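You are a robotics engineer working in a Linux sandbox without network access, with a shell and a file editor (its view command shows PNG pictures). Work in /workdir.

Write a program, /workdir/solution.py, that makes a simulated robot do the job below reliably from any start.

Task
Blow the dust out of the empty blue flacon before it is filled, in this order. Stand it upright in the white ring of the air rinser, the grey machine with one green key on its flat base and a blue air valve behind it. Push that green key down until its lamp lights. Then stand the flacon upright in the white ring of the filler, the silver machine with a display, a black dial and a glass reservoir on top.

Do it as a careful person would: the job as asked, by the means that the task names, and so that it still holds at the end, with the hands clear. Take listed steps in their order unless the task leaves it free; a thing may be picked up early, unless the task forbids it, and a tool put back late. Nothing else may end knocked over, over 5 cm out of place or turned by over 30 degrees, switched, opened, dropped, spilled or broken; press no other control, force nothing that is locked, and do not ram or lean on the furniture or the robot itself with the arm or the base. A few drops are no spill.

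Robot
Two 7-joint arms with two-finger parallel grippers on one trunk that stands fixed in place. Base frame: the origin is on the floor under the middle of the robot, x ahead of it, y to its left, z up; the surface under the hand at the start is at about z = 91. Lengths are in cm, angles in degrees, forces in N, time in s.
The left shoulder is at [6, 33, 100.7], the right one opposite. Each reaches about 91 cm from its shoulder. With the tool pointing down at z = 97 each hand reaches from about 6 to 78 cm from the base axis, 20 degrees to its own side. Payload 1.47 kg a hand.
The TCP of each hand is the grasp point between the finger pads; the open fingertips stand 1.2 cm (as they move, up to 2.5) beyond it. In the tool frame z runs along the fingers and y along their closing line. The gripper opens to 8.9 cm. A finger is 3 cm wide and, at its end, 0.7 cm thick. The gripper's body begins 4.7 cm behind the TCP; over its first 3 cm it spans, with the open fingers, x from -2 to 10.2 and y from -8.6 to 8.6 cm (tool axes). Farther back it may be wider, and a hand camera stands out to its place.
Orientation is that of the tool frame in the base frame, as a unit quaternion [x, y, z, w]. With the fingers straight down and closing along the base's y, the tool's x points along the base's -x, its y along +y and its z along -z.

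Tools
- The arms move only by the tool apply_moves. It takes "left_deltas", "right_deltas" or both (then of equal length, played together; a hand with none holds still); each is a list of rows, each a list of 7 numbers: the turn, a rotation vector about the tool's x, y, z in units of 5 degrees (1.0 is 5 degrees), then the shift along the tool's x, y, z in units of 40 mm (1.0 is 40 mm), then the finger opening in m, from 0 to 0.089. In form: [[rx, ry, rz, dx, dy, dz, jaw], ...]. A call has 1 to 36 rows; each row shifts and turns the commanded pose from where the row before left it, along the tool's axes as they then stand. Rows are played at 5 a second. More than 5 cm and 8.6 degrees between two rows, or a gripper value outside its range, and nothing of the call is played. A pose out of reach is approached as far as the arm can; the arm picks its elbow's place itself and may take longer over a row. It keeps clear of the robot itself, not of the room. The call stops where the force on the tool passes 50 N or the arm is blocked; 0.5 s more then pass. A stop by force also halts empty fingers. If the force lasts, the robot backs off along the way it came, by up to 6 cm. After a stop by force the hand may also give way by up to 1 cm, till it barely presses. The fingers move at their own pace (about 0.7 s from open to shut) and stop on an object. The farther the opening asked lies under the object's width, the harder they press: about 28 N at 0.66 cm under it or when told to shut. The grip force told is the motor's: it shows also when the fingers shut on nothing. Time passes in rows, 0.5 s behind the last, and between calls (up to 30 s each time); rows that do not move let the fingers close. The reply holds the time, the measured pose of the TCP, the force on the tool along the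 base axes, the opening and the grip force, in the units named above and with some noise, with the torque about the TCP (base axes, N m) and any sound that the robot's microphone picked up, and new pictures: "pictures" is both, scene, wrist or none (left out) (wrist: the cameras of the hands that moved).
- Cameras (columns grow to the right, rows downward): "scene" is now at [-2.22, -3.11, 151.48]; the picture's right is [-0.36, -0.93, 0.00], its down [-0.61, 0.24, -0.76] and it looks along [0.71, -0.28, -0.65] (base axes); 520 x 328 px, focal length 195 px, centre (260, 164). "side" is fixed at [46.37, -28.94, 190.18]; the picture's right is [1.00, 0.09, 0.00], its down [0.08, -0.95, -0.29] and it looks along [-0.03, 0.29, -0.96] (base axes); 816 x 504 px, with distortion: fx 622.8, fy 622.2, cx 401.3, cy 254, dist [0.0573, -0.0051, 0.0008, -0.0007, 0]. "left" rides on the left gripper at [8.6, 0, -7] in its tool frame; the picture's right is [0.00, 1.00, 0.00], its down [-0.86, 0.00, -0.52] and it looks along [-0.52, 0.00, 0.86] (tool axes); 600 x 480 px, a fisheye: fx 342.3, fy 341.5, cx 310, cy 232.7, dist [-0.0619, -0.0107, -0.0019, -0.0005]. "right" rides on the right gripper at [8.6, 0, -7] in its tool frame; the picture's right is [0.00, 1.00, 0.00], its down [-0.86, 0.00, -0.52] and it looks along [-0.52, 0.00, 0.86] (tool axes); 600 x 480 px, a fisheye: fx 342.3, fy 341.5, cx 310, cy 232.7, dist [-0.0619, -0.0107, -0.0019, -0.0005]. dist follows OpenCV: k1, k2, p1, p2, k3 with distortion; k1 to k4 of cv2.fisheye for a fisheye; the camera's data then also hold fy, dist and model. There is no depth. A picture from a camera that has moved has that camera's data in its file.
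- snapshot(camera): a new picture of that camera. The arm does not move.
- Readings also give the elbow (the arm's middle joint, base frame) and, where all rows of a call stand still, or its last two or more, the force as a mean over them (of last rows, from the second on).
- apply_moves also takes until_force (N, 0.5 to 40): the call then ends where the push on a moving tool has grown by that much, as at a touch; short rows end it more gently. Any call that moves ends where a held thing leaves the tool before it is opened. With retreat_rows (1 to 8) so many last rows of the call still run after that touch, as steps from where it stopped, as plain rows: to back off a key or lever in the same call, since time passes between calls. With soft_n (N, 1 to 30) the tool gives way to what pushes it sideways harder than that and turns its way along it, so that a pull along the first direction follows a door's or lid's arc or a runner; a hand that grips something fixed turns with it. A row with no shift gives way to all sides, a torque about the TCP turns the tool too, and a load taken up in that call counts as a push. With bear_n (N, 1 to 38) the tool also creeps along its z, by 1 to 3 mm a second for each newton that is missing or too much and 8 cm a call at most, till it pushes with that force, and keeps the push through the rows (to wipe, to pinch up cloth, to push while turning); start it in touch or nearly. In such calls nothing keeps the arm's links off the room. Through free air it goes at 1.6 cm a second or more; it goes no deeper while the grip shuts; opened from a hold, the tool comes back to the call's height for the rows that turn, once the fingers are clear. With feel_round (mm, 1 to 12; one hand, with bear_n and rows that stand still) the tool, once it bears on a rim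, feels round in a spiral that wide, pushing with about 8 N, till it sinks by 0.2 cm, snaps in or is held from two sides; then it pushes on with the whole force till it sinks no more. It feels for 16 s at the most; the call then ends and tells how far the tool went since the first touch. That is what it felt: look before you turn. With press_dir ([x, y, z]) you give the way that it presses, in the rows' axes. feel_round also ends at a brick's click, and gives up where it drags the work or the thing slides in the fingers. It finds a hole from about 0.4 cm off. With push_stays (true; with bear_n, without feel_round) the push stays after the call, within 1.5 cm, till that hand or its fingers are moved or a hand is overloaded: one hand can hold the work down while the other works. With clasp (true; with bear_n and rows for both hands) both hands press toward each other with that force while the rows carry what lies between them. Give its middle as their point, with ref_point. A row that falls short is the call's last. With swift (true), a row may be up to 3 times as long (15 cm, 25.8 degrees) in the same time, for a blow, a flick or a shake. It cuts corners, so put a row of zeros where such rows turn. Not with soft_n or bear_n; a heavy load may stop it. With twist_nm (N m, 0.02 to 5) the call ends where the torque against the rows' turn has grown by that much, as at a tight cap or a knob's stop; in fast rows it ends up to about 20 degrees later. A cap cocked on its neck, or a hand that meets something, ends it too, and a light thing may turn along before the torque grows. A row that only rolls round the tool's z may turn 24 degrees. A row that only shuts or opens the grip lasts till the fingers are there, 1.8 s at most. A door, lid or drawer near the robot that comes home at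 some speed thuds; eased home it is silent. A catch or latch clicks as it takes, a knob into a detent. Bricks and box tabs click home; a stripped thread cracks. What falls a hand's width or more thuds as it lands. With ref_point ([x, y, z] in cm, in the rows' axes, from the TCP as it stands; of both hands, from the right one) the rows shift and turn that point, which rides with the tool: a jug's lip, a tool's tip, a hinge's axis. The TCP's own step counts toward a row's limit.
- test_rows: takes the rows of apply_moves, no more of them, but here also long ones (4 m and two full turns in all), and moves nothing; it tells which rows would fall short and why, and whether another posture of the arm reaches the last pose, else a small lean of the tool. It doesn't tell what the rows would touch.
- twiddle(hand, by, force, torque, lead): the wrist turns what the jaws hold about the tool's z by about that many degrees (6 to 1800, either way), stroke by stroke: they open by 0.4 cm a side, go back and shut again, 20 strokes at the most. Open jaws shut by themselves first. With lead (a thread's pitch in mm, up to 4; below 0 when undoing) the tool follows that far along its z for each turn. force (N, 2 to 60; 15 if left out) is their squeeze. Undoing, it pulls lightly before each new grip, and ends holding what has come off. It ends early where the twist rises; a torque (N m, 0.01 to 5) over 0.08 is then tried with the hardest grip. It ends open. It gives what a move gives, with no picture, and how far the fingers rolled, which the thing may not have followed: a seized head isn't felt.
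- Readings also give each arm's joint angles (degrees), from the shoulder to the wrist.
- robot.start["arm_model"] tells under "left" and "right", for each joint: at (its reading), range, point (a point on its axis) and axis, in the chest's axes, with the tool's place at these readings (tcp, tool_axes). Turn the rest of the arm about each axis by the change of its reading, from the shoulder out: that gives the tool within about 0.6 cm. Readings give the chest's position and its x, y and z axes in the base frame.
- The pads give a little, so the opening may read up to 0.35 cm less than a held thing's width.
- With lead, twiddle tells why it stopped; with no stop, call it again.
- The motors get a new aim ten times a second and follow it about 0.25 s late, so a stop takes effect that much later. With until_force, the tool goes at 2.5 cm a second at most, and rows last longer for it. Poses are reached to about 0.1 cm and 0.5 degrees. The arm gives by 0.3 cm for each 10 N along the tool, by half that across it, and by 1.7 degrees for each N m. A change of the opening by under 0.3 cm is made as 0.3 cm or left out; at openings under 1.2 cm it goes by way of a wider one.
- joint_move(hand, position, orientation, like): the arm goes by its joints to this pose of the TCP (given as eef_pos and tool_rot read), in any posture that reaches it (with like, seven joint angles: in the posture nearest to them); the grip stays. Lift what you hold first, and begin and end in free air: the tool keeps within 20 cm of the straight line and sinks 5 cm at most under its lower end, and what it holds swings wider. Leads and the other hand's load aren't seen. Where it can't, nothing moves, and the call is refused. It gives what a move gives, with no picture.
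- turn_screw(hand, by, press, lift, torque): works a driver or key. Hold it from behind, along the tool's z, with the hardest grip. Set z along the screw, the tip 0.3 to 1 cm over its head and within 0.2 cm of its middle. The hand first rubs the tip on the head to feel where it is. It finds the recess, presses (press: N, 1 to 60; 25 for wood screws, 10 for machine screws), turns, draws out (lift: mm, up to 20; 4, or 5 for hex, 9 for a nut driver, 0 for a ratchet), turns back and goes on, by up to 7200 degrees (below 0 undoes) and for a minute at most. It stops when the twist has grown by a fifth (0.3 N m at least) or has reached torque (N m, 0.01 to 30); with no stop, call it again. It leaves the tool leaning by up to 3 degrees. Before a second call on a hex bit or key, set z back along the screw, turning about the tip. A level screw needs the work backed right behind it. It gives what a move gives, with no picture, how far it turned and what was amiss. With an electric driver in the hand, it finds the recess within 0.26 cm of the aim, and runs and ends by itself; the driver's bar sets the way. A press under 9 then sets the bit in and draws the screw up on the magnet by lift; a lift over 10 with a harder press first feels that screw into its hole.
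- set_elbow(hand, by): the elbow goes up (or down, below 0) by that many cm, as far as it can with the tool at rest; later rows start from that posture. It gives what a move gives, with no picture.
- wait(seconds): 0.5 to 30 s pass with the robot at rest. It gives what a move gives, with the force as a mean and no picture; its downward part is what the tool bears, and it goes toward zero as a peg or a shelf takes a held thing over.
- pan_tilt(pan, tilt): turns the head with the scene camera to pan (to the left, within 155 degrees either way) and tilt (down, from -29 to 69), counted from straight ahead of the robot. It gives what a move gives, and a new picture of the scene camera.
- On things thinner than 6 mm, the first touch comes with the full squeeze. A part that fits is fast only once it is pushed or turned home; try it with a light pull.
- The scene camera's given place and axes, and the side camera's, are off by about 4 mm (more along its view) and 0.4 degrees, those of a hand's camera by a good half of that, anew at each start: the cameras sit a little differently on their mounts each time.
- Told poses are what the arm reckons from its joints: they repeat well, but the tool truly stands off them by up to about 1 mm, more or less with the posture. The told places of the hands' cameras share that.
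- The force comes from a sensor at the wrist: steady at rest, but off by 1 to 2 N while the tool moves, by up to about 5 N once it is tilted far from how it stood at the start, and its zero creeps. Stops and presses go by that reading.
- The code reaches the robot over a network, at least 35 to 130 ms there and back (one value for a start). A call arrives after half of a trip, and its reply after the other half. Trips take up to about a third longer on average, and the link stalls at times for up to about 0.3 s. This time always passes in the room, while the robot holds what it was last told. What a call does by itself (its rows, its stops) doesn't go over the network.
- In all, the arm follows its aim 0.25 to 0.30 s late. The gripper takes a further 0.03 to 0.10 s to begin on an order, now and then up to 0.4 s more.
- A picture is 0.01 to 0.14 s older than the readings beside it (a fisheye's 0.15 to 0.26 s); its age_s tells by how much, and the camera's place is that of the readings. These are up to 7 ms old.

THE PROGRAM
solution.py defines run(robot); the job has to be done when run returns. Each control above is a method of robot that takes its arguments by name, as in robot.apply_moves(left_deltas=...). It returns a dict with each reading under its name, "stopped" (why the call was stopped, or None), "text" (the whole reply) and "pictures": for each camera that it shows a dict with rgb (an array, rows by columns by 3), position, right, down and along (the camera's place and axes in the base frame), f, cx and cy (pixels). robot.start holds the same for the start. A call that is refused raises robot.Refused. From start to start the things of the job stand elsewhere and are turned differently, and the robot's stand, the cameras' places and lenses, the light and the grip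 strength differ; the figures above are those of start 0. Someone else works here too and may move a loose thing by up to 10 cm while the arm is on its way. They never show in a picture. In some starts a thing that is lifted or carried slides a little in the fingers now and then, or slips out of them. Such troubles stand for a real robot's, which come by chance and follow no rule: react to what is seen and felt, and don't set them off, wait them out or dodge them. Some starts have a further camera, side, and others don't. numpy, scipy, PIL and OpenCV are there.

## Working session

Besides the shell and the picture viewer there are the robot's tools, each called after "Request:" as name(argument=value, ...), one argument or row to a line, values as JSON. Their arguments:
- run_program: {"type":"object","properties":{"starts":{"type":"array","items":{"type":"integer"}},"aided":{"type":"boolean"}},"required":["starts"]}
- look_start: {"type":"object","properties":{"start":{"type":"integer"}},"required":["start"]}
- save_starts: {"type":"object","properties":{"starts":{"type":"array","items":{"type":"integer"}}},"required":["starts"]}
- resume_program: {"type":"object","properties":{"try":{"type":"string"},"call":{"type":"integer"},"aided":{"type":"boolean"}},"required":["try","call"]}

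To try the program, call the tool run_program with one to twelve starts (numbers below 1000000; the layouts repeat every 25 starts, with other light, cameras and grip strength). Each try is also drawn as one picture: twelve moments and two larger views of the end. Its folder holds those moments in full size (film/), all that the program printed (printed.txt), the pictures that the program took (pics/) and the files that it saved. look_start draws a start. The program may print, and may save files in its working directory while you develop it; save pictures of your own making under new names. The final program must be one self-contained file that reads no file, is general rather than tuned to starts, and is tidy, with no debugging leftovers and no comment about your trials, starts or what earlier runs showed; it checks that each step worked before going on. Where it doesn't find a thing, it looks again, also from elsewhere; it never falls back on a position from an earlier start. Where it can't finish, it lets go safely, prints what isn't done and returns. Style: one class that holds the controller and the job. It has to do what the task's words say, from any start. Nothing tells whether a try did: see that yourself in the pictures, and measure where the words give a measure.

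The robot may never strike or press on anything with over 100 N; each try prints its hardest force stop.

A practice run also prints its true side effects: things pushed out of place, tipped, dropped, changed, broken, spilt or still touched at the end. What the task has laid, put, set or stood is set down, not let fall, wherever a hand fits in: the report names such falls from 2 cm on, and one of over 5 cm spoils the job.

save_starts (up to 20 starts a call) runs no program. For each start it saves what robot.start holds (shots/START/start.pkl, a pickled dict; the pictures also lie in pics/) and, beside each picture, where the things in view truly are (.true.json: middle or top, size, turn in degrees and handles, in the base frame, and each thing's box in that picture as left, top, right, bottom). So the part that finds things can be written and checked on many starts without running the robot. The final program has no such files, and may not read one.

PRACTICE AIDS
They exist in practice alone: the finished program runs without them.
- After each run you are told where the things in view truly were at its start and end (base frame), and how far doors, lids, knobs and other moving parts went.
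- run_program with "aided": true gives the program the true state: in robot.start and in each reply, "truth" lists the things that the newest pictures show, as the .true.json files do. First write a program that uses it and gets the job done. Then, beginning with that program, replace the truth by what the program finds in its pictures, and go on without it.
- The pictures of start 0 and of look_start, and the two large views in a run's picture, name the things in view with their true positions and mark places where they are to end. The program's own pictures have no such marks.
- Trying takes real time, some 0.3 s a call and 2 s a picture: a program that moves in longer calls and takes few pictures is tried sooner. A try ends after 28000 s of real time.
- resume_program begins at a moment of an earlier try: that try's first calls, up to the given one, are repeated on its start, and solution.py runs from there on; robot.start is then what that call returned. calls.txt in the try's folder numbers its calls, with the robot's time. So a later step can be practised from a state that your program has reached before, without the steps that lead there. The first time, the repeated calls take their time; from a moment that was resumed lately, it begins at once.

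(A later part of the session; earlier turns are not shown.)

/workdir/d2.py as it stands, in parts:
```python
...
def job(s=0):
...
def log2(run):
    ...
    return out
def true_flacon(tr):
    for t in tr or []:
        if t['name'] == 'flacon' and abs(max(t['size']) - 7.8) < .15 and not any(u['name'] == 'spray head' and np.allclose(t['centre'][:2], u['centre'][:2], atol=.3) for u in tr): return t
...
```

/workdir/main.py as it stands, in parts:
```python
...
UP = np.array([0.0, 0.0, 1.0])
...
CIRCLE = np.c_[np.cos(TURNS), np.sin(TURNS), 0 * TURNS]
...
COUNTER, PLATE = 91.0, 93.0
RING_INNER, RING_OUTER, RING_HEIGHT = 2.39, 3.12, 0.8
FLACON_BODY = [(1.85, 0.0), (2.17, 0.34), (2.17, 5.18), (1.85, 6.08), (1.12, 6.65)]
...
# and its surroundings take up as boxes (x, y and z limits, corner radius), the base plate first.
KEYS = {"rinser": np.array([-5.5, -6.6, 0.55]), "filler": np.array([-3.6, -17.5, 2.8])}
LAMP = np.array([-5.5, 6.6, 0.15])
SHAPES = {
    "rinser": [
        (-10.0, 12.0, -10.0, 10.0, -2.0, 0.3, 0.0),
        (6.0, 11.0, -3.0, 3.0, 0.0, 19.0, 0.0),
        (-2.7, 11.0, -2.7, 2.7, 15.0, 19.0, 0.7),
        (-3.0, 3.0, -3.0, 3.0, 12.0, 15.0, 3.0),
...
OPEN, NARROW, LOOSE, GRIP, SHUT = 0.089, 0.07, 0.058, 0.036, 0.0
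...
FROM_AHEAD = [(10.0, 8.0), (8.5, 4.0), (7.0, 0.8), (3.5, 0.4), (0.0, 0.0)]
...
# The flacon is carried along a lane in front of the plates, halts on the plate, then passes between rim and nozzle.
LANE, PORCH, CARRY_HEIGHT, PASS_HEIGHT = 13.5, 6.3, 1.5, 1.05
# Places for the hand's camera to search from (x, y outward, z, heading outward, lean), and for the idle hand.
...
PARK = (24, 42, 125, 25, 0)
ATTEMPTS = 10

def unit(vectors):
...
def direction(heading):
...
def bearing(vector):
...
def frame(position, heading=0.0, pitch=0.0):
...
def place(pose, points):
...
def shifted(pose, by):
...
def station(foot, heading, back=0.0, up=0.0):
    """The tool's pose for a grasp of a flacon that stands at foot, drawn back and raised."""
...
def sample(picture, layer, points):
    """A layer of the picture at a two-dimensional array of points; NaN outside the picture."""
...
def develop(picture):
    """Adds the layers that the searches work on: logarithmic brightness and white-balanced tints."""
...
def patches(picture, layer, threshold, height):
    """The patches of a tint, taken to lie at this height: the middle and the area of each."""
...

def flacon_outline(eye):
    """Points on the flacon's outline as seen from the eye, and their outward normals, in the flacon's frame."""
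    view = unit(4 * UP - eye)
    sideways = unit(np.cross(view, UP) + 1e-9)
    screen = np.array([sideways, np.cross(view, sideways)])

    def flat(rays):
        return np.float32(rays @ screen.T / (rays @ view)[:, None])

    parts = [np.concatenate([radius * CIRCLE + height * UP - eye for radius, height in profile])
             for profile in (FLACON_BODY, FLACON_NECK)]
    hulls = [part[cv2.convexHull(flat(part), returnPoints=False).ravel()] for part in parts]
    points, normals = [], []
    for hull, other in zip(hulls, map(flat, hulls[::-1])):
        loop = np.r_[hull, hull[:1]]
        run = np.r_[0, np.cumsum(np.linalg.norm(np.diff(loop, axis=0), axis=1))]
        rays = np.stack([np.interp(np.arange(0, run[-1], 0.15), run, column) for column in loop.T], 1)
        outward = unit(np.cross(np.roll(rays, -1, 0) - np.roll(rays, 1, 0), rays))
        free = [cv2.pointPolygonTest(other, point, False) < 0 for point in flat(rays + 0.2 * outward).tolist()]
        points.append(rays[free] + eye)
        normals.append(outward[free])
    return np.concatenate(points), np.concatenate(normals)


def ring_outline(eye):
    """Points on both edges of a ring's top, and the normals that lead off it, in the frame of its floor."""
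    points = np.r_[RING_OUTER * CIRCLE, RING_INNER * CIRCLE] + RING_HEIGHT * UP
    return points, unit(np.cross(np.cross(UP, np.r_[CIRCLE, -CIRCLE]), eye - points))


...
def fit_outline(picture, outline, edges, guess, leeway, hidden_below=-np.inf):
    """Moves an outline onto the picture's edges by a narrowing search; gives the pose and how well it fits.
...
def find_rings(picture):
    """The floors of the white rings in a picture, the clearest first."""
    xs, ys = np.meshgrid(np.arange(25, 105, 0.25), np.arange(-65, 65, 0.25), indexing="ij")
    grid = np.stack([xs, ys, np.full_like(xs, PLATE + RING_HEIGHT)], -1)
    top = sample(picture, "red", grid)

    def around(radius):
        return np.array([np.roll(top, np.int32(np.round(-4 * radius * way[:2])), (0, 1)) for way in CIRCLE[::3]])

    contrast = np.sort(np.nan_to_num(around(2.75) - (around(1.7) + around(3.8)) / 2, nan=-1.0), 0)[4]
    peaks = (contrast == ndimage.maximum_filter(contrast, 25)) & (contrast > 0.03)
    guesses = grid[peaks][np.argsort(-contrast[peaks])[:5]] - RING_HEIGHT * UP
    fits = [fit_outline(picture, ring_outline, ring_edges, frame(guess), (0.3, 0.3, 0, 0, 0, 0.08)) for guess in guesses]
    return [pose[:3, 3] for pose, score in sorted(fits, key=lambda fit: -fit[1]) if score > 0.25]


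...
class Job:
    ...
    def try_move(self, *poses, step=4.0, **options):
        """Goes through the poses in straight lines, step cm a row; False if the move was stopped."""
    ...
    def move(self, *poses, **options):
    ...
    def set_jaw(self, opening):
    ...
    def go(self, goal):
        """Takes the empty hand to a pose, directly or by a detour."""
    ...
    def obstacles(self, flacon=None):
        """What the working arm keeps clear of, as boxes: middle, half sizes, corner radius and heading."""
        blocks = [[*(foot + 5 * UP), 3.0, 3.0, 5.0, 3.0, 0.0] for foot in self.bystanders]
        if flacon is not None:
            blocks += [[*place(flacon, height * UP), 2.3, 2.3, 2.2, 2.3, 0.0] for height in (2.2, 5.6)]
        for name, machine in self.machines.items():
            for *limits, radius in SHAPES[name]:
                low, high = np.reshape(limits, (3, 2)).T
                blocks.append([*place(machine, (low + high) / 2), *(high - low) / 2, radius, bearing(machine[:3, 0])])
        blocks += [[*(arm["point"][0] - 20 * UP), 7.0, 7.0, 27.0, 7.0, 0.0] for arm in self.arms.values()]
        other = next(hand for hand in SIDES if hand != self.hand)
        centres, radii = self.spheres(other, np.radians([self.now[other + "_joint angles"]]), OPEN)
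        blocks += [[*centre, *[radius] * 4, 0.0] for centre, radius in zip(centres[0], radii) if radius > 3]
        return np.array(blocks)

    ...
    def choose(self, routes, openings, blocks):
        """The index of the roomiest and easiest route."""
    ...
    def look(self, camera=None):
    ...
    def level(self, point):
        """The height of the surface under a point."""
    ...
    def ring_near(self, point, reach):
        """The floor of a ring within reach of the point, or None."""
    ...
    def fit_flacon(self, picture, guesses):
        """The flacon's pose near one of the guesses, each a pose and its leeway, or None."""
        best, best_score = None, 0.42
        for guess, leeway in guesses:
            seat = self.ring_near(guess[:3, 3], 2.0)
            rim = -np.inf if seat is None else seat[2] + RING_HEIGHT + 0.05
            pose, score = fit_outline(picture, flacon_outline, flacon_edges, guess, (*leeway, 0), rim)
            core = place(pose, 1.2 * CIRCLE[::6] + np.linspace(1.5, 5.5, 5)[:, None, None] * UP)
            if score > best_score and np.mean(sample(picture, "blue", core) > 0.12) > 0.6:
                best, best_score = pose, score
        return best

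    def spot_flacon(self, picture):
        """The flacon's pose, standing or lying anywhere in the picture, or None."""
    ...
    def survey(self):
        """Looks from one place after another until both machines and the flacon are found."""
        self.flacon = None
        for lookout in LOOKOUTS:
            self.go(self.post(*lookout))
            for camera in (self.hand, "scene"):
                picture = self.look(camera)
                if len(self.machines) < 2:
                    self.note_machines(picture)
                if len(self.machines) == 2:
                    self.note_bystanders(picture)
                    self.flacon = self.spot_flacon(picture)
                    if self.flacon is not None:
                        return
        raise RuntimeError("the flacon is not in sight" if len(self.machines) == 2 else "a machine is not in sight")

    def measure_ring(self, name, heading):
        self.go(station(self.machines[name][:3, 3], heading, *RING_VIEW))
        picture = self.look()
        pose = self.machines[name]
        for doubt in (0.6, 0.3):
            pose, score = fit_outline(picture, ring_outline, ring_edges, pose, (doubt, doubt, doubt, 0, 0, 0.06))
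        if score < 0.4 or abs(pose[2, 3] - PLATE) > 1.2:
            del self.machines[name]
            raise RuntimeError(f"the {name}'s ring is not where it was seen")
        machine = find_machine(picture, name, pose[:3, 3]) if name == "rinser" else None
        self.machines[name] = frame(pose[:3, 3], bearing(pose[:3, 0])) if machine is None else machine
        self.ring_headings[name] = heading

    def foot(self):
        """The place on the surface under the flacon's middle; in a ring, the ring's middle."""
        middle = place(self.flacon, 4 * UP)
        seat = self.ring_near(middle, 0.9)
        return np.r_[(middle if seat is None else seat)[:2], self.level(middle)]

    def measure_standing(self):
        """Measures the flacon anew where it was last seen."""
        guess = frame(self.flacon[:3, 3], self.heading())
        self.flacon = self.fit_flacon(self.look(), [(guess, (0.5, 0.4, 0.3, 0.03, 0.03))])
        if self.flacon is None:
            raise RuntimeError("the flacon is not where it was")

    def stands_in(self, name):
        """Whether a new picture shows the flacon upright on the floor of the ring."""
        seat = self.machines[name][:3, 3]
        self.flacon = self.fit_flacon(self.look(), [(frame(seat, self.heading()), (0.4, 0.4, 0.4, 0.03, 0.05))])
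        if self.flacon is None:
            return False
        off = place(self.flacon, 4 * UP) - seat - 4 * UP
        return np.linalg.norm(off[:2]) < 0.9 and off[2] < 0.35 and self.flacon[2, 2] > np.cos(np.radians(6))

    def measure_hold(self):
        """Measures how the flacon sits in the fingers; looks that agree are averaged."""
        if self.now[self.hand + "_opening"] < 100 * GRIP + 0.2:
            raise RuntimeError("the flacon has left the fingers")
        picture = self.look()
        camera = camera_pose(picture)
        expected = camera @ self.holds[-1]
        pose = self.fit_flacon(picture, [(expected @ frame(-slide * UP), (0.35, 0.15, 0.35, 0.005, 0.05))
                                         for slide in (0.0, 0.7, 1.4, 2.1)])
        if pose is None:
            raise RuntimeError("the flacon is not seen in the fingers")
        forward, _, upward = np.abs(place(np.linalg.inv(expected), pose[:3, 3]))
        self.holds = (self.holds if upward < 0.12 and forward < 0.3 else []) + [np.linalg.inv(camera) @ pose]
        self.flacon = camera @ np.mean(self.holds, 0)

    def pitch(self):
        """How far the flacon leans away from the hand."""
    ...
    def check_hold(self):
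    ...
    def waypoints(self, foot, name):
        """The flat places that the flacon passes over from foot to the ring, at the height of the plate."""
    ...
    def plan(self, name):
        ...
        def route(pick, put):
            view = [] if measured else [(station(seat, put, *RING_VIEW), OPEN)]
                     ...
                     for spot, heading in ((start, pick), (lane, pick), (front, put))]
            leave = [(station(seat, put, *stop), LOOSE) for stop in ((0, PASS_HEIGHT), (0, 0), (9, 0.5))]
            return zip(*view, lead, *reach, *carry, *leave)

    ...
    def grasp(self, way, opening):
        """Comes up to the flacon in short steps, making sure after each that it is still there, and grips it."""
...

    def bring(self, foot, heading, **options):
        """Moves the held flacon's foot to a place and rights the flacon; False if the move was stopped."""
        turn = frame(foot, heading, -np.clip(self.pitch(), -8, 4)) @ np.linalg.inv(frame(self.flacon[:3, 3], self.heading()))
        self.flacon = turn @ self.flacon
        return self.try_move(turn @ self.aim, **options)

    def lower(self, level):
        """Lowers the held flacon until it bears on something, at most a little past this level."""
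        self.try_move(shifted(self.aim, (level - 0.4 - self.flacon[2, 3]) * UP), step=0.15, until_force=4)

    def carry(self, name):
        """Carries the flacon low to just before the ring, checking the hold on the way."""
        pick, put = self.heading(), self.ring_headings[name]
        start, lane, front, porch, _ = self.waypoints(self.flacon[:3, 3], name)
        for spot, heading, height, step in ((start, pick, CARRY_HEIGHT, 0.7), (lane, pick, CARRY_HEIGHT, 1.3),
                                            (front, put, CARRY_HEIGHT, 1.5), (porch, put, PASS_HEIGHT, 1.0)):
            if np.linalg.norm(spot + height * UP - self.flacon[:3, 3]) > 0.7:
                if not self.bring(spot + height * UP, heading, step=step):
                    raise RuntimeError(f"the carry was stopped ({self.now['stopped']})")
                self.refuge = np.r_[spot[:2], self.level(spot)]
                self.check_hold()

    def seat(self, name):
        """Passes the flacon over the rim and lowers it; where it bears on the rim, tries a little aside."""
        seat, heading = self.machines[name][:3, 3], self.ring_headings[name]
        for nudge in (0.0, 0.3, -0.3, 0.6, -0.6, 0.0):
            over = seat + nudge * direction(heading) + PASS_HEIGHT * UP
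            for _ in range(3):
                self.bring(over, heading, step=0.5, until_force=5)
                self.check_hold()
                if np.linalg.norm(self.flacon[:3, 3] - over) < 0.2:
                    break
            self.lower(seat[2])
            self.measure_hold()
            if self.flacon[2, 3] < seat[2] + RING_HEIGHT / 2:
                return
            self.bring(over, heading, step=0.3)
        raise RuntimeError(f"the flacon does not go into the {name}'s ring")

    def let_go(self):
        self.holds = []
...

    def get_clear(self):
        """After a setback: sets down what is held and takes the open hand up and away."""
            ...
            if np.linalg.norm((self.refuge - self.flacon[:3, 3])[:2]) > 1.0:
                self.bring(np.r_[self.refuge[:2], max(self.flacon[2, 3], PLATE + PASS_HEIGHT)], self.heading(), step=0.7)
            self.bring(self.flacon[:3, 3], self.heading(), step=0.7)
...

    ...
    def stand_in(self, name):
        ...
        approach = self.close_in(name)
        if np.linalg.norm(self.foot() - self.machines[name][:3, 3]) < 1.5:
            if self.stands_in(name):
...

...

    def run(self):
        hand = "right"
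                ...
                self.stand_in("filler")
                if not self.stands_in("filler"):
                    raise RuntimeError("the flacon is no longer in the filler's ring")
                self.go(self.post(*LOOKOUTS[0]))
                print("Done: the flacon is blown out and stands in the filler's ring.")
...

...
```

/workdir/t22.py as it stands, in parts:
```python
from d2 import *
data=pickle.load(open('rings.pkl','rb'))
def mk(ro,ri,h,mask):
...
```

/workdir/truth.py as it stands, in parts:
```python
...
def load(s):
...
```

View /workdir/v.png

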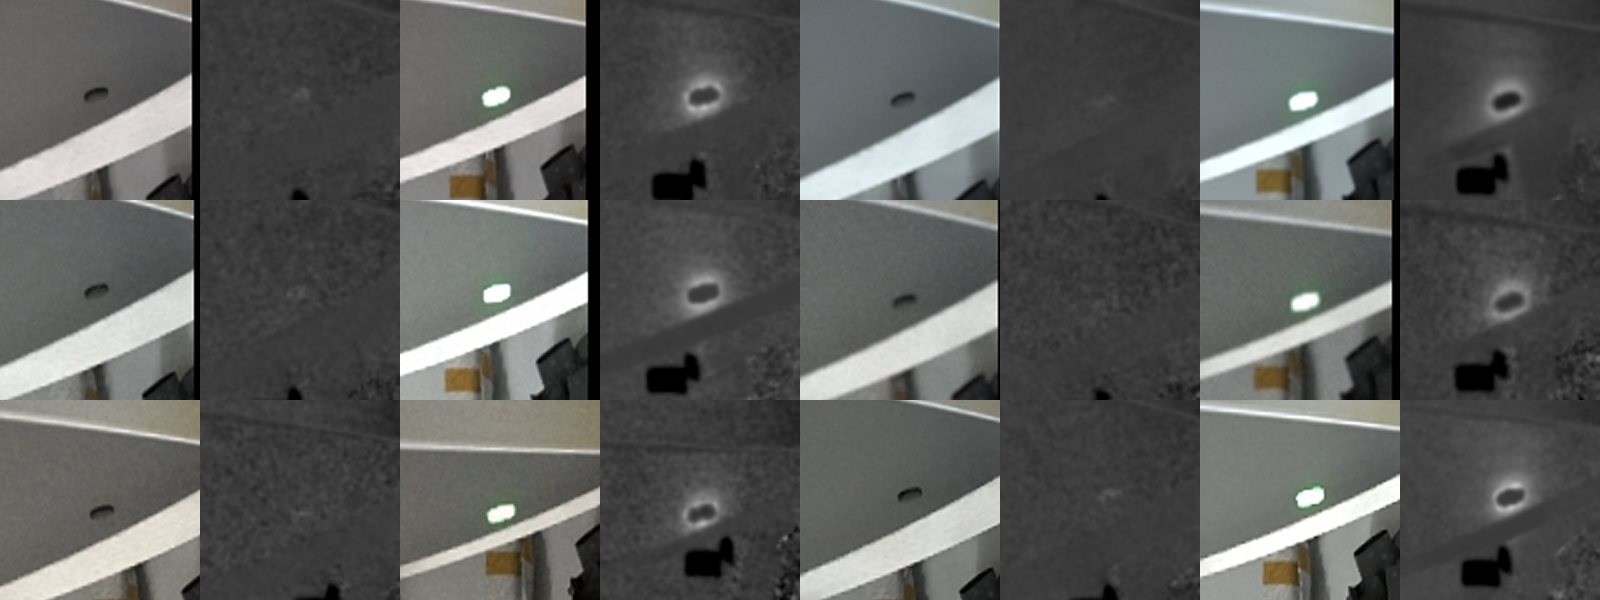

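```bash
cd /workdir && cp main.py main_v1.py && python - <<'EOF'
s=open('main.py').read()
def rep(a,b,n=1):
    global s
    assert s.count(a)==n,(a,s.count(a)); s=s.replace(a,b)
rep("RING_INNER, RING_OUTER, RING_HEIGHT = 2.39, 3.12, 0.8","RING_INNER, RING_OUTER, RING_HEIGHT, KEY_HEIGHT = 2.45, 3.2, 1.0, 0.8")
rep('''    """Points on both edges of a ring's top, and the normals that lead off it, in the frame of its floor."""
    points = np.r_[RING_OUTER * CIRCLE, RING_INNER * CIRCLE] + RING_HEIGHT * UP
    return points, unit(np.cross(np.cross(UP, np.r_[CIRCLE, -CIRCLE]), eye - points))
''','''    """Points on both edges of a ring's top that a flacon in it can't hide, and the normals that lead off it."""
    points = np.r_[RING_OUTER * CIRCLE, RING_INNER * CIRCLE] + RING_HEIGHT * UP
    normals = unit(np.cross(np.cross(UP, np.r_[CIRCLE, -CIRCLE]), eye - points))
    sideways = unit(np.cross(UP, eye) + 1e-9)
    shown = (points @ np.cross(sideways, UP) > 0) | (np.abs(points @ sideways) > 2.5)
    return points[shown], normals[shown]
''')
rep("around(2.75) - (around(1.7) + around(3.8)) / 2","around(2.8) - (around(1.7) + around(3.9)) / 2")
open('main.py','w').write(s)
EOF
cat > t26.py <<'EOF'
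from d2 import *
data=pickle.load(open('rings.pkl','rb'))
for run,k,cam,p,top,h,b,occ in data:
    pose=frame(top+[.3,.2,0])
    for d in (.6,.3): pose,sc=fit_outline(p,ring_outline,ring_edges,pose,(d,d,d,0,0,.06))
    e=(pose[:3,3]-top)@frame([0,0,0],h)[:3,:3]; seat=pose[:3,3]
    o=[]
    for z in (.55,.4,.3):
        o+=[(m-seat)[:2]-KEYS['rinser'][:2] for m,a in patches(p,'green',.15,seat[2]+z) if .8<a<6 and np.linalg.norm(m-seat)<11]
    print(run[-1],k,cam,int(occ),'%.2f'%sc,None if b is None else e-b,*o)
EOF
python t26.py; python t8.py 2>&1 | cut -c1-110
```

```text
0 1 right 0 0.68 [ 0.06  0.05 -0.01] [-0.17  0.15] [0.02 0.04] [ 0.15 -0.03]
0 18 right 0 0.70 [ 0.01  0.08 -0.03]
1 1 right 0 0.65 [ 0.02 -0.02 -0.04] [-0.17  0.14] [0.02 0.02] [ 0.15 -0.05]
1 19 right 0 0.69 [-0.02  0.05  0.04]
2 1 right 0 0.68 [0.08 0.12 0.01] [0.62 0.23] [0.78 0.25] [0.89 0.27]
2 27 left 1 0.65 None [-0.16  0.08] [0.03 0.02] [ 0.16 -0.01]
3 1 right 0 0.68 [ 0.08 -0.02 -0.08] [-0.2   0.08] [-0.    0.03] [ 0.12 -0.01]
3 18 right 0 0.71 [ 0.03  0.04 -0.08]
6 1 right 0 0.66 [-0.07 -0.05  0.08] [-0.16  0.18] [0.03 0.11] [0.15 0.07]
6 19 right 0 0.67 [-0.06 -0.03  0.02]
7 1 right 0 0.67 [-0.05  0.05 -0.01] [-0.16  0.19] [0.03 0.07] [ 0.15 -0.01]
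7 17 left 1 0.66 None [-0.21  0.24] [-0.02  0.17] [0.1  0.12]
7 25 right 1 0.65 [-0.    0.04 -0.01] [-0.16  0.18] [0.02 0.01] [ 0.15 -0.11]
8 1 right 0 0.70 [ 0.11 -0.04 -0.02] [-0.15  0.07] [0.03 0.  ] [ 0.16 -0.04]
8 18 right 0 0.71 [-0.05 -0.02  0.04]
0  | -0.2 -0.1 0.1 | -0.3 0.2 -0.1 | 0.2 0.0 -0.3 1.0 by ['37.7 -44.6']
1  | -0.2 0.2 0.3 | -0.1 0.3 0.6 | -0.2 0.2 0.1 1.0 by []
2  | 0.3 0.7 0.0 | 0.1 0.3 0.4 | 0.0 0.4 0.0 1.0 by ['63.5 -47.8']
3  | -0.5 -0.5 -0.2 | -0.7 0.0 0.3 | 0.0 0.0 -0.7 1.0 by ['42.2 -61.2']
4  | -0.6 0.1 0.0 | -0.6 0.2 0.6 | -0.5 0.2 0.0 1.0 by ['-0.8 1.0']
5  | -1.0 -0.6 -0.4 | -1.0 0.1 -0.1 | -0.3 -0.2 -0.1 1.0 by ['56.6 -46.3']
6  | 0.0 0.2 0.2 | 0.2 -0.1 1.0 | -0.2 0.0 0.2 1.0 by ['42.8 -52.5']
7  | 0.2 -0.1 0.1 | 0.4 -0.5 1.2 | -0.1 -0.3 0.2 1.0 by []
8  | -0.5 0.1 0.4 | -0.2 0.0 1.1 | -0.2 -0.1 -0.1 1.0 by ['43.0 -62.4']
0 scene  | none | -0.3 0.6 1.0 | -0.5 0.5 -0.0 1.0 by []
1 scene  | -0.9 -0.5 -1.2 | -0.8 -0.4 -0.7 | -1.0 -0.3 -0.0 1.0 by []
2 scene  | 0.5 0.5 -0.2 | none | 0.7 0.2 -0.0 1.0 by ['64.1 -48.6']
3 scene  | 0.4 -0.0 -0.5 | 0.5 -0.2 1.1 | 0.4 -0.4 -0.1 1.0 by []
4 scene  | -0.2 -0.7 -0.5 | -0.1 -0.5 0.7 | -0.1 -0.3 -0.0 1.0 by ['-1.7 -0.5']
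5 scene  | 0.9 -0.4 -0.3 | 0.8 -0.8 1.8 | 0.7 -0.5 0.0 1.0 by ['58.2 -48.4']
6 scene  | 0.1 0.3 -0.1 | -0.0 0.2 0.9 | 0.2 0.2 -0.0 1.0 by ['42.3 -52.3']
7 scene  | 0.5 -0.0 -0.5 | 0.9 0.0 1.8 | -1.5 0.2 2.3 0.0 by []
8 scene  | none | 0.9 -0.3 1.6 | -1.3 0.4 2.1 -0.0 by ['42.9 -63.8']
9 scene  | 0.5 0.7 0.6 | 1.0 0.3 1.2 | 0.2 0.5 -0.0 1.0 by ['45.9 -53.4']
10 scene  | -0.3 0.0 -0.6 | -1.0 0.2 -1.1 | -0.5 0.2 -0.1 1.0 by []
11 scene  | 0.9 0.2 -0.0 | 1.0 -0.3 0.5 | 0.6 0.1 -0.0 1.0 by ['58.2 -53.7']
12 scene  | -0.3 0.2 -0.1 | 0.1 -0.0 0.7 | 0.1 -0.2 -0.0 1.0 by ['32.8 -70.9']
13 scene  | -0.6 0.0 0.7 | 0.3 0.0 1.5 | 0.4 -0.3 -0.0 1.0 by ['42.9 -60.9']
14 scene  | -0.8 0.5 0.3 | none | -2.1 0.6 2.3 0.0 by ['-0.4 0.3']
15 scene  | none | 0.5 -0.3 0.9 | 0.3 -0.4 -0.0 1.0 by ['37.9 -63.3']
16 scene  | 0.5 -0.9 -1.1 | none | 0.4 -0.7 -0.0 1.0 by []
17 scene  | -0.2 0.5 -0.6 | 0.2 0.6 1.1 | -0.0 0.5 0.0 1.0 by ['-0.3 1.2']
18 scene  | -0.8 -0.6 -0.6 | -0.7 0.1 0.5 | -0.6 -0.3 -0.0 1.0 by []
19 scene  | -0.1 0.6 1.1 | 0.5 0.8 1.0 | 0.6 0.7 -0.1 1.0 by ['52.4 -47.1']
20 scene  | none | -0.4 0.3 -0.3 | -0.1 0.4 -0.0 1.0 by ['36.6 -59.4']
21 scene  | 0.0 0.1 0.0 | -0.0 0.0 0.0 | 0.1 0.0 -0.0 1.0 by ['43.2 -58.1']
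22 scene  | 0.1 0.4 -0.3 | 0.7 0.1 1.4 | 0.3 0.1 -0.0 1.0 by ['48.1 -48.1']
23 scene  | 0.2 0.3 -1.7 | none | 0.2 0.1 -0.0 1.0 by ['57.9 -58.2']
24 scene  | 0.4 -0.6 -2.0 | none | 0.3 -0.7 -0.0 1.0 by ['58.4 -53.9']
```

```bash
cd /workdir && python - <<'EOF'
s=open('main.py').read()
def rep(a,b,n=1):
    global s
    assert s.count(a)==n,(a,s.count(a)); s=s.replace(a,b)
def between(a,b,new):
    global s
    i=s.index(a); j=s.index(b,i); s=s[:i]+new+s[j:]
rep("[-5.5, -6.6, 0.55]","[-5.5, -6.6, 0.4]")
rep("LANE, PORCH, CARRY_HEIGHT, PASS_HEIGHT = 13.5, 6.3, 1.5, 1.05",'LANE, PORCH, CARRY_HEIGHT = 13.5, 6.3, 1.5\nPASS_HEIGHTS = {"rinser": 1.5, "filler": 1.16}')
rep("ATTEMPTS = 10","ATTEMPTS = 14")
rep('''def flacon_outline(eye):''','''def glow(picture, point):
    """The share of green tint in the picture round a point, which a lit lamp's halo raises."""
    offsets = np.stack(np.meshgrid(*[np.linspace(-2, 2, 60)] * 2), -1)
    return np.mean(sample(picture, "green", point + offsets @ [picture["right"], picture["down"]]) > 0.07)


def flacon_outline(eye):''')
rep('''        for name, machine in self.machines.items():
            for *limits, radius in SHAPES[name]:
''','''        for name, seen in self.machines.items():
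            machine = shifted(seen, (PLATE - seen[2, 3]) * UP)
            for *limits, radius in SHAPES[name]:
''')
rep('''            core = place(pose, 1.2 * CIRCLE[::6] + np.linspace(1.5, 5.5, 5)[:, None, None] * UP)
''','''            score -= 0.1 * (pose[2, 2] < 0.5)
            core = place(pose, 1.2 * CIRCLE[::6] + np.linspace(1.5, 5.5, 5)[:, None, None] * UP)
''')
rep('''        """The flacon's pose near one of the guesses, each a pose and its leeway, or None."""''','''        """The flacon's pose near one of the guesses, each a pose and its leeway, or None; in doubt, it stands."""''')
between("        if score < 0.4 or abs(pose[2, 3] - PLATE) > 1.2:","    def foot(self):",'''        if score < 0.45 or abs(pose[2, 3] - PLATE) > 1.2:
            del self.machines[name]
            raise RuntimeError(f"the {name}'s ring is not where it was seen")
        self.machines[name] = frame(pose[:3, 3], bearing(pose[:3, 0]))
        self.ring_headings[name] = heading

''')
between("    def stands_in(self, name):","    def measure_hold(self):",'''    def stands_in(self, name):
        """Whether a new picture, or the one after it, shows the flacon upright on the floor of the ring."""
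        seated = frame(self.machines[name][:3, 3], self.heading())
        for _ in range(2):
            pose = self.fit_flacon(self.look(), [(seated, (0.1, 0.3, 0.3, 0.03, 0.02))])
            if pose is not None:
                off = place(pose, 4 * UP) - place(seated, 4 * UP)
                if np.linalg.norm(off[:2]) < 0.8 and off[2] < 0.45 and pose[2, 2] > np.cos(np.radians(7)):
                    self.flacon = pose
                    return True
        return False

''')
rep("for stop in ((0, PASS_HEIGHT), (0, 0), (9, 0.5))]","for stop in ((0, PASS_HEIGHTS[name]), (0, 0), (9, 0.5))]")
between("    def bring(self, foot, heading, **options):","    def let_go(self):",'''    def bring(self, foot, heading, **options):
        """Moves the held flacon's foot to a place and rights the flacon; False if the move was stopped."""
        grip = np.linalg.inv(self.aim) @ self.flacon
        righted = frame(foot, heading, -np.clip(self.pitch(), -8, 4))
        arrived = self.try_move(righted @ np.linalg.inv(frame(self.flacon[:3, 3], self.heading())) @ self.aim, **options)
        self.flacon = self.aim @ grip
        return arrived

    def lower(self, level):
        """Lowers the held flacon until it bears on something, at most a little past this level."""
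        self.try_move(shifted(self.aim, (level - 0.6 - self.flacon[2, 3]) * UP), step=0.15, until_force=4)

    def carry(self, name):
        """Carries the flacon low to just before the ring, checking the hold on the way."""
        pick, put = self.heading(), self.ring_headings[name]
        start, lane, front, porch, _ = self.waypoints(self.flacon[:3, 3], name)
        for spot, heading, height, step in ((start, pick, CARRY_HEIGHT, 0.7), (lane, pick, CARRY_HEIGHT, 1.3),
                                            (front, put, CARRY_HEIGHT, 1.5), (porch, put, PASS_HEIGHTS[name], 1.0)):
            for _ in range(3):
                off = np.abs(spot + height * UP - self.flacon[:3, 3])
                if max(off[:2]) < 0.6 and off[2] < 0.12:
                    break
                if not self.bring(spot + height * UP, heading, step=step):
                    raise RuntimeError(f"the carry was stopped ({self.now['stopped']})")
                self.refuge = np.r_[spot[:2], self.level(spot)]
                self.check_hold()

    def seat(self, name):
        """Passes the flacon over the rim and lowers it; where it bears on the rim, tries a little aside."""
        seat, heading, porch = self.machines[name][:3, 3], self.ring_headings[name], self.refuge
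        for nudge in (0.0, 0.3, -0.3, 0.6, -0.6, 0.0):
            over = seat + nudge * direction(heading) + PASS_HEIGHTS[name] * UP
            for _ in range(3):
                self.bring(over, heading, step=0.5, until_force=4)
                self.check_hold()
                if np.linalg.norm(self.flacon[:3, 3] - over) < 0.2:
                    break
            self.refuge = seat
            self.lower(seat[2])
            self.measure_hold()
            if self.flacon[2, 3] < seat[2] + RING_HEIGHT / 2:
                return
            self.refuge = porch
            self.bring(over, heading, step=0.3)
        raise RuntimeError(f"the flacon does not go into the {name}'s ring")

''')
between("    def let_go(self):","    def get_clear(self):",'''    def let_go(self, name):
        self.holds = []
        self.set_jaw(LOOSE)
        self.move(shifted(self.aim, 0.5 * UP - 9 * direction(self.heading())), step=1.5)
        self.jaw = OPEN
        self.move(station(self.machines[name][:3, 3], self.heading(), *FROM_AHEAD[0]))

''')
rep("max(self.flacon[2, 3], PLATE + PASS_HEIGHT)]","self.flacon[2, 3]]")
between("        if np.linalg.norm(self.foot() - self.machines[name][:3, 3]) < 1.5:","    def run(self):",'''        if np.linalg.norm(self.foot() - self.machines[name][:3, 3]) < 1.5 and self.stands_in(name):
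            return
        self.grasp(*approach)
        self.carry(name)
        self.seat(name)
        self.let_go(name)
        if not self.stands_in(name):
            raise RuntimeError(f"the flacon does not stand in the {name}'s ring")

    def blow(self):
        """Pushes the rinser's key with the shut fingers, from where the camera sees the flacon and the lamp."""
        rinser = self.machines["rinser"]

        def on_key(heading, up, back=0.0):
            top = np.r_[place(rinser, KEYS["rinser"])[:2], PLATE + KEY_HEIGHT]
            return frame(top + up * UP - back * direction(heading), heading, 142) @ frame([-1.5, 0, -2.5])

        headings = bearing(rinser[:3, 0]) + np.arange(15, 46, 10)
        self.set_jaw(SHUT)
        routes = [[on_key(heading, 5, 3), on_key(heading, 1)] for heading in headings]
        heading = headings[self.choose(routes, [SHUT] * 2, self.obstacles(self.flacon))]
        self.go(on_key(heading, 5, 3))
        rinser = find_machine(self.look(), "rinser", rinser[:3, 3])
        if rinser is None:
            raise RuntimeError("the rinser's key is not where it was seen")
        if not self.stands_in("rinser"):
            raise RuntimeError("the flacon is no longer in the rinser's ring")
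        self.move(on_key(heading, 0.8), step=1.5)
        dark = glow(self.look(), place(rinser, LAMP))
        for depth in (0.8, 1.2):
            self.try_move(on_key(heading, -depth), step=0.15, until_force=7)
            self.now = self.robot.wait(seconds=1.0)
            lit = glow(self.look(), place(rinser, LAMP)) > dark + 0.008
            if lit:
                break
        self.move(on_key(heading, 0.8), on_key(heading, 5, 3), step=1.5)
        if not lit:
            raise RuntimeError("the rinser's lamp did not light")
        if not self.stands_in("rinser"):
            raise RuntimeError("the flacon is no longer in the rinser's ring")
        self.blown = True
        self.move(shifted(self.aim, 5 * UP - 3 * direction(heading)))
        self.set_jaw(OPEN)

''')
rep('''                if not self.stands_in("filler"):
                    raise RuntimeError("the flacon is no longer in the filler's ring")
''','')
open('main.py','w').write(s)
w=open('wrap.py').read()
w=w.replace("def true_flacon(tr):","""_glow = glow
def glow(*a):
    r = _glow(*a); print('   glow %.3f' % r); return r
_fm = find_machine
def find_machine(picture, name, seat):
    r = _fm(picture, name, seat)
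    if sys._getframe(1).f_code.co_name == 'blow': print('   key facing', r is not None and round(bearing(r[:3, 0]), 1))
    return r
def true_flacon(tr):""")
open('wrap.py','w').write(w)
EOF
cat > t27.py <<'EOF'
from d2 import *
for run in ['007_start0']+['008_start%d'%s for s in (1,2,3,6,7,8)]:
    L=log2(run); o=[]
    for k,(tag,cam,p,now,tr) in enumerate(L):
        if tag=='blow':
            t=[t for t in tr if t['name']=='air rinser nest'][0]; o.append('%.3f'%glow(develop(p),np.array(t['top'])+LAMP))
    print(run,o)
# survey with the flacon in the ring
for run in ('008_start2','008_start7'):
    L=log2(run); T=load(int(run[-1]))[1]
    for k,(tag,cam,p,now,tr) in enumerate(L):
        if tag=='survey' and k:
            j=job(); j.machines={'rinser':frame(T['air rinser nest']['top']),'filler':frame(T['filler nest']['top'])}
            f=j.spot_flacon(develop(p)); t=true_flacon(tr)
            print(run,k,cam,None if f is None else (place(f,3.9*UP)-t['centre'],f[2,2].round(2)))
print(np.degrees(job().arms['right']['range']), np.degrees(job().arms['left']['range']))
EOF
python t27.py
```

```text
007_start0 ['0.000', '0.081']
008_start1 ['0.000', '0.074']
008_start2 []
008_start3 ['0.000', '0.087']
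008_start6 ['0.000', '0.070']
008_start7 ['0.000', '0.065', '0.066', '0.000', '0.072', '0.067', '0.000', '0.069', '0.066']
008_start8 ['0.000', '0.101']
008_start2 17 right (array([0.87, 1.01, 0.01]), np.float64(1.0))
008_start2 21 right (array([ 1.09,  1.16, -0.08]), np.float64(1.0))
008_start2 25 right (array([ 1.01,  1.16, -0.09]), np.float64(1.0))
008_start2 26 left (array([-0.54, -0.21, -0.36]), np.float64(1.0))
008_start2 31 left (array([-0.77, -0.2 , -0.12]), np.float64(1.0))
008_start2 35 left (array([-0.67, -0.26, -0.32]), np.float64(1.0))
008_start2 39 left (array([-0.73, -0.13, -0.25]), np.float64(1.0))
008_start2 43 left (array([-0.22,  0.06, -0.29]), np.float64(1.0))
008_start2 44 right (array([ 0.94,  1.07, -0.13]), np.float64(1.0))
008_start7 15 right (array([-0.28, -0.38,  0.18]), np.float64(1.0))
008_start7 16 left (array([-0.1 , -0.47, -0.16]), np.float64(1.0))
008_start7 21 left (array([ 0.62, -0.59, -0.59]), np.float64(1.0))
008_start7 22 right (array([-0.22, -0.46,  0.1 ]), np.float64(1.0))
008_start7 23 left (array([-0.51, -0.42,  0.1 ]), np.float64(1.0))
008_start7 24 right (array([ 0.17, -0.27, -0.06]), np.float64(1.0))
008_start7 44 right (array([ 0.51, -0.09, -0.28]), np.float64(1.0))
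008_start7 54 right (array([ 0.07, -0.26, -0.22]), np.float64(1.0))
008_start7 61 right (array([ 0.11, -0.27,  0.02]), np.float64(1.0))
[[-175. -116. -175.   -3. -175.  -95. -175.]
 [ 175.  118.  175.  181.  175.  178.  175.]] [[-175. -116. -175.   -3. -175.  -95. -175.]
 [ 175.  118.  175.  181.  175.  178.  175.]]
```

```bash
cd /workdir && python - <<'EOF'
s=open('main.py').read()
def rep(a,b,n=1):
    global s
    assert s.count(a)==n,(a,s.count(a)); s=s.replace(a,b)
rep("dark + 0.008","dark + 0.02")
rep('''        guess = frame(self.flacon[:3, 3], self.heading())
        self.flacon = self.fit_flacon(self.look(), [(guess, (0.5, 0.4, 0.3, 0.03, 0.03))])
''','''        guess = frame([*self.foot()[:2], self.flacon[2, 3]], self.heading())
        depth = 0.5 if self.ring_near(guess[:3, 3], 0.1) is None else 0.15
        self.flacon = self.fit_flacon(self.look(), [(guess, (depth, 0.4, 0.3, 0.03, 0.03))])
''')
rep('''                    if self.flacon is not None:
                        return
''','''                    if self.flacon is not None:
                        seat = self.ring_near(place(self.flacon, 4 * UP), 3.0)
                        self.flacon = self.flacon if seat is None else frame(seat)
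                        return
''')
open('main.py','w').write(s)
EOF
cat main.py wrap.py > solution.py; python -c "import solution"
```

```text
(no output)
```

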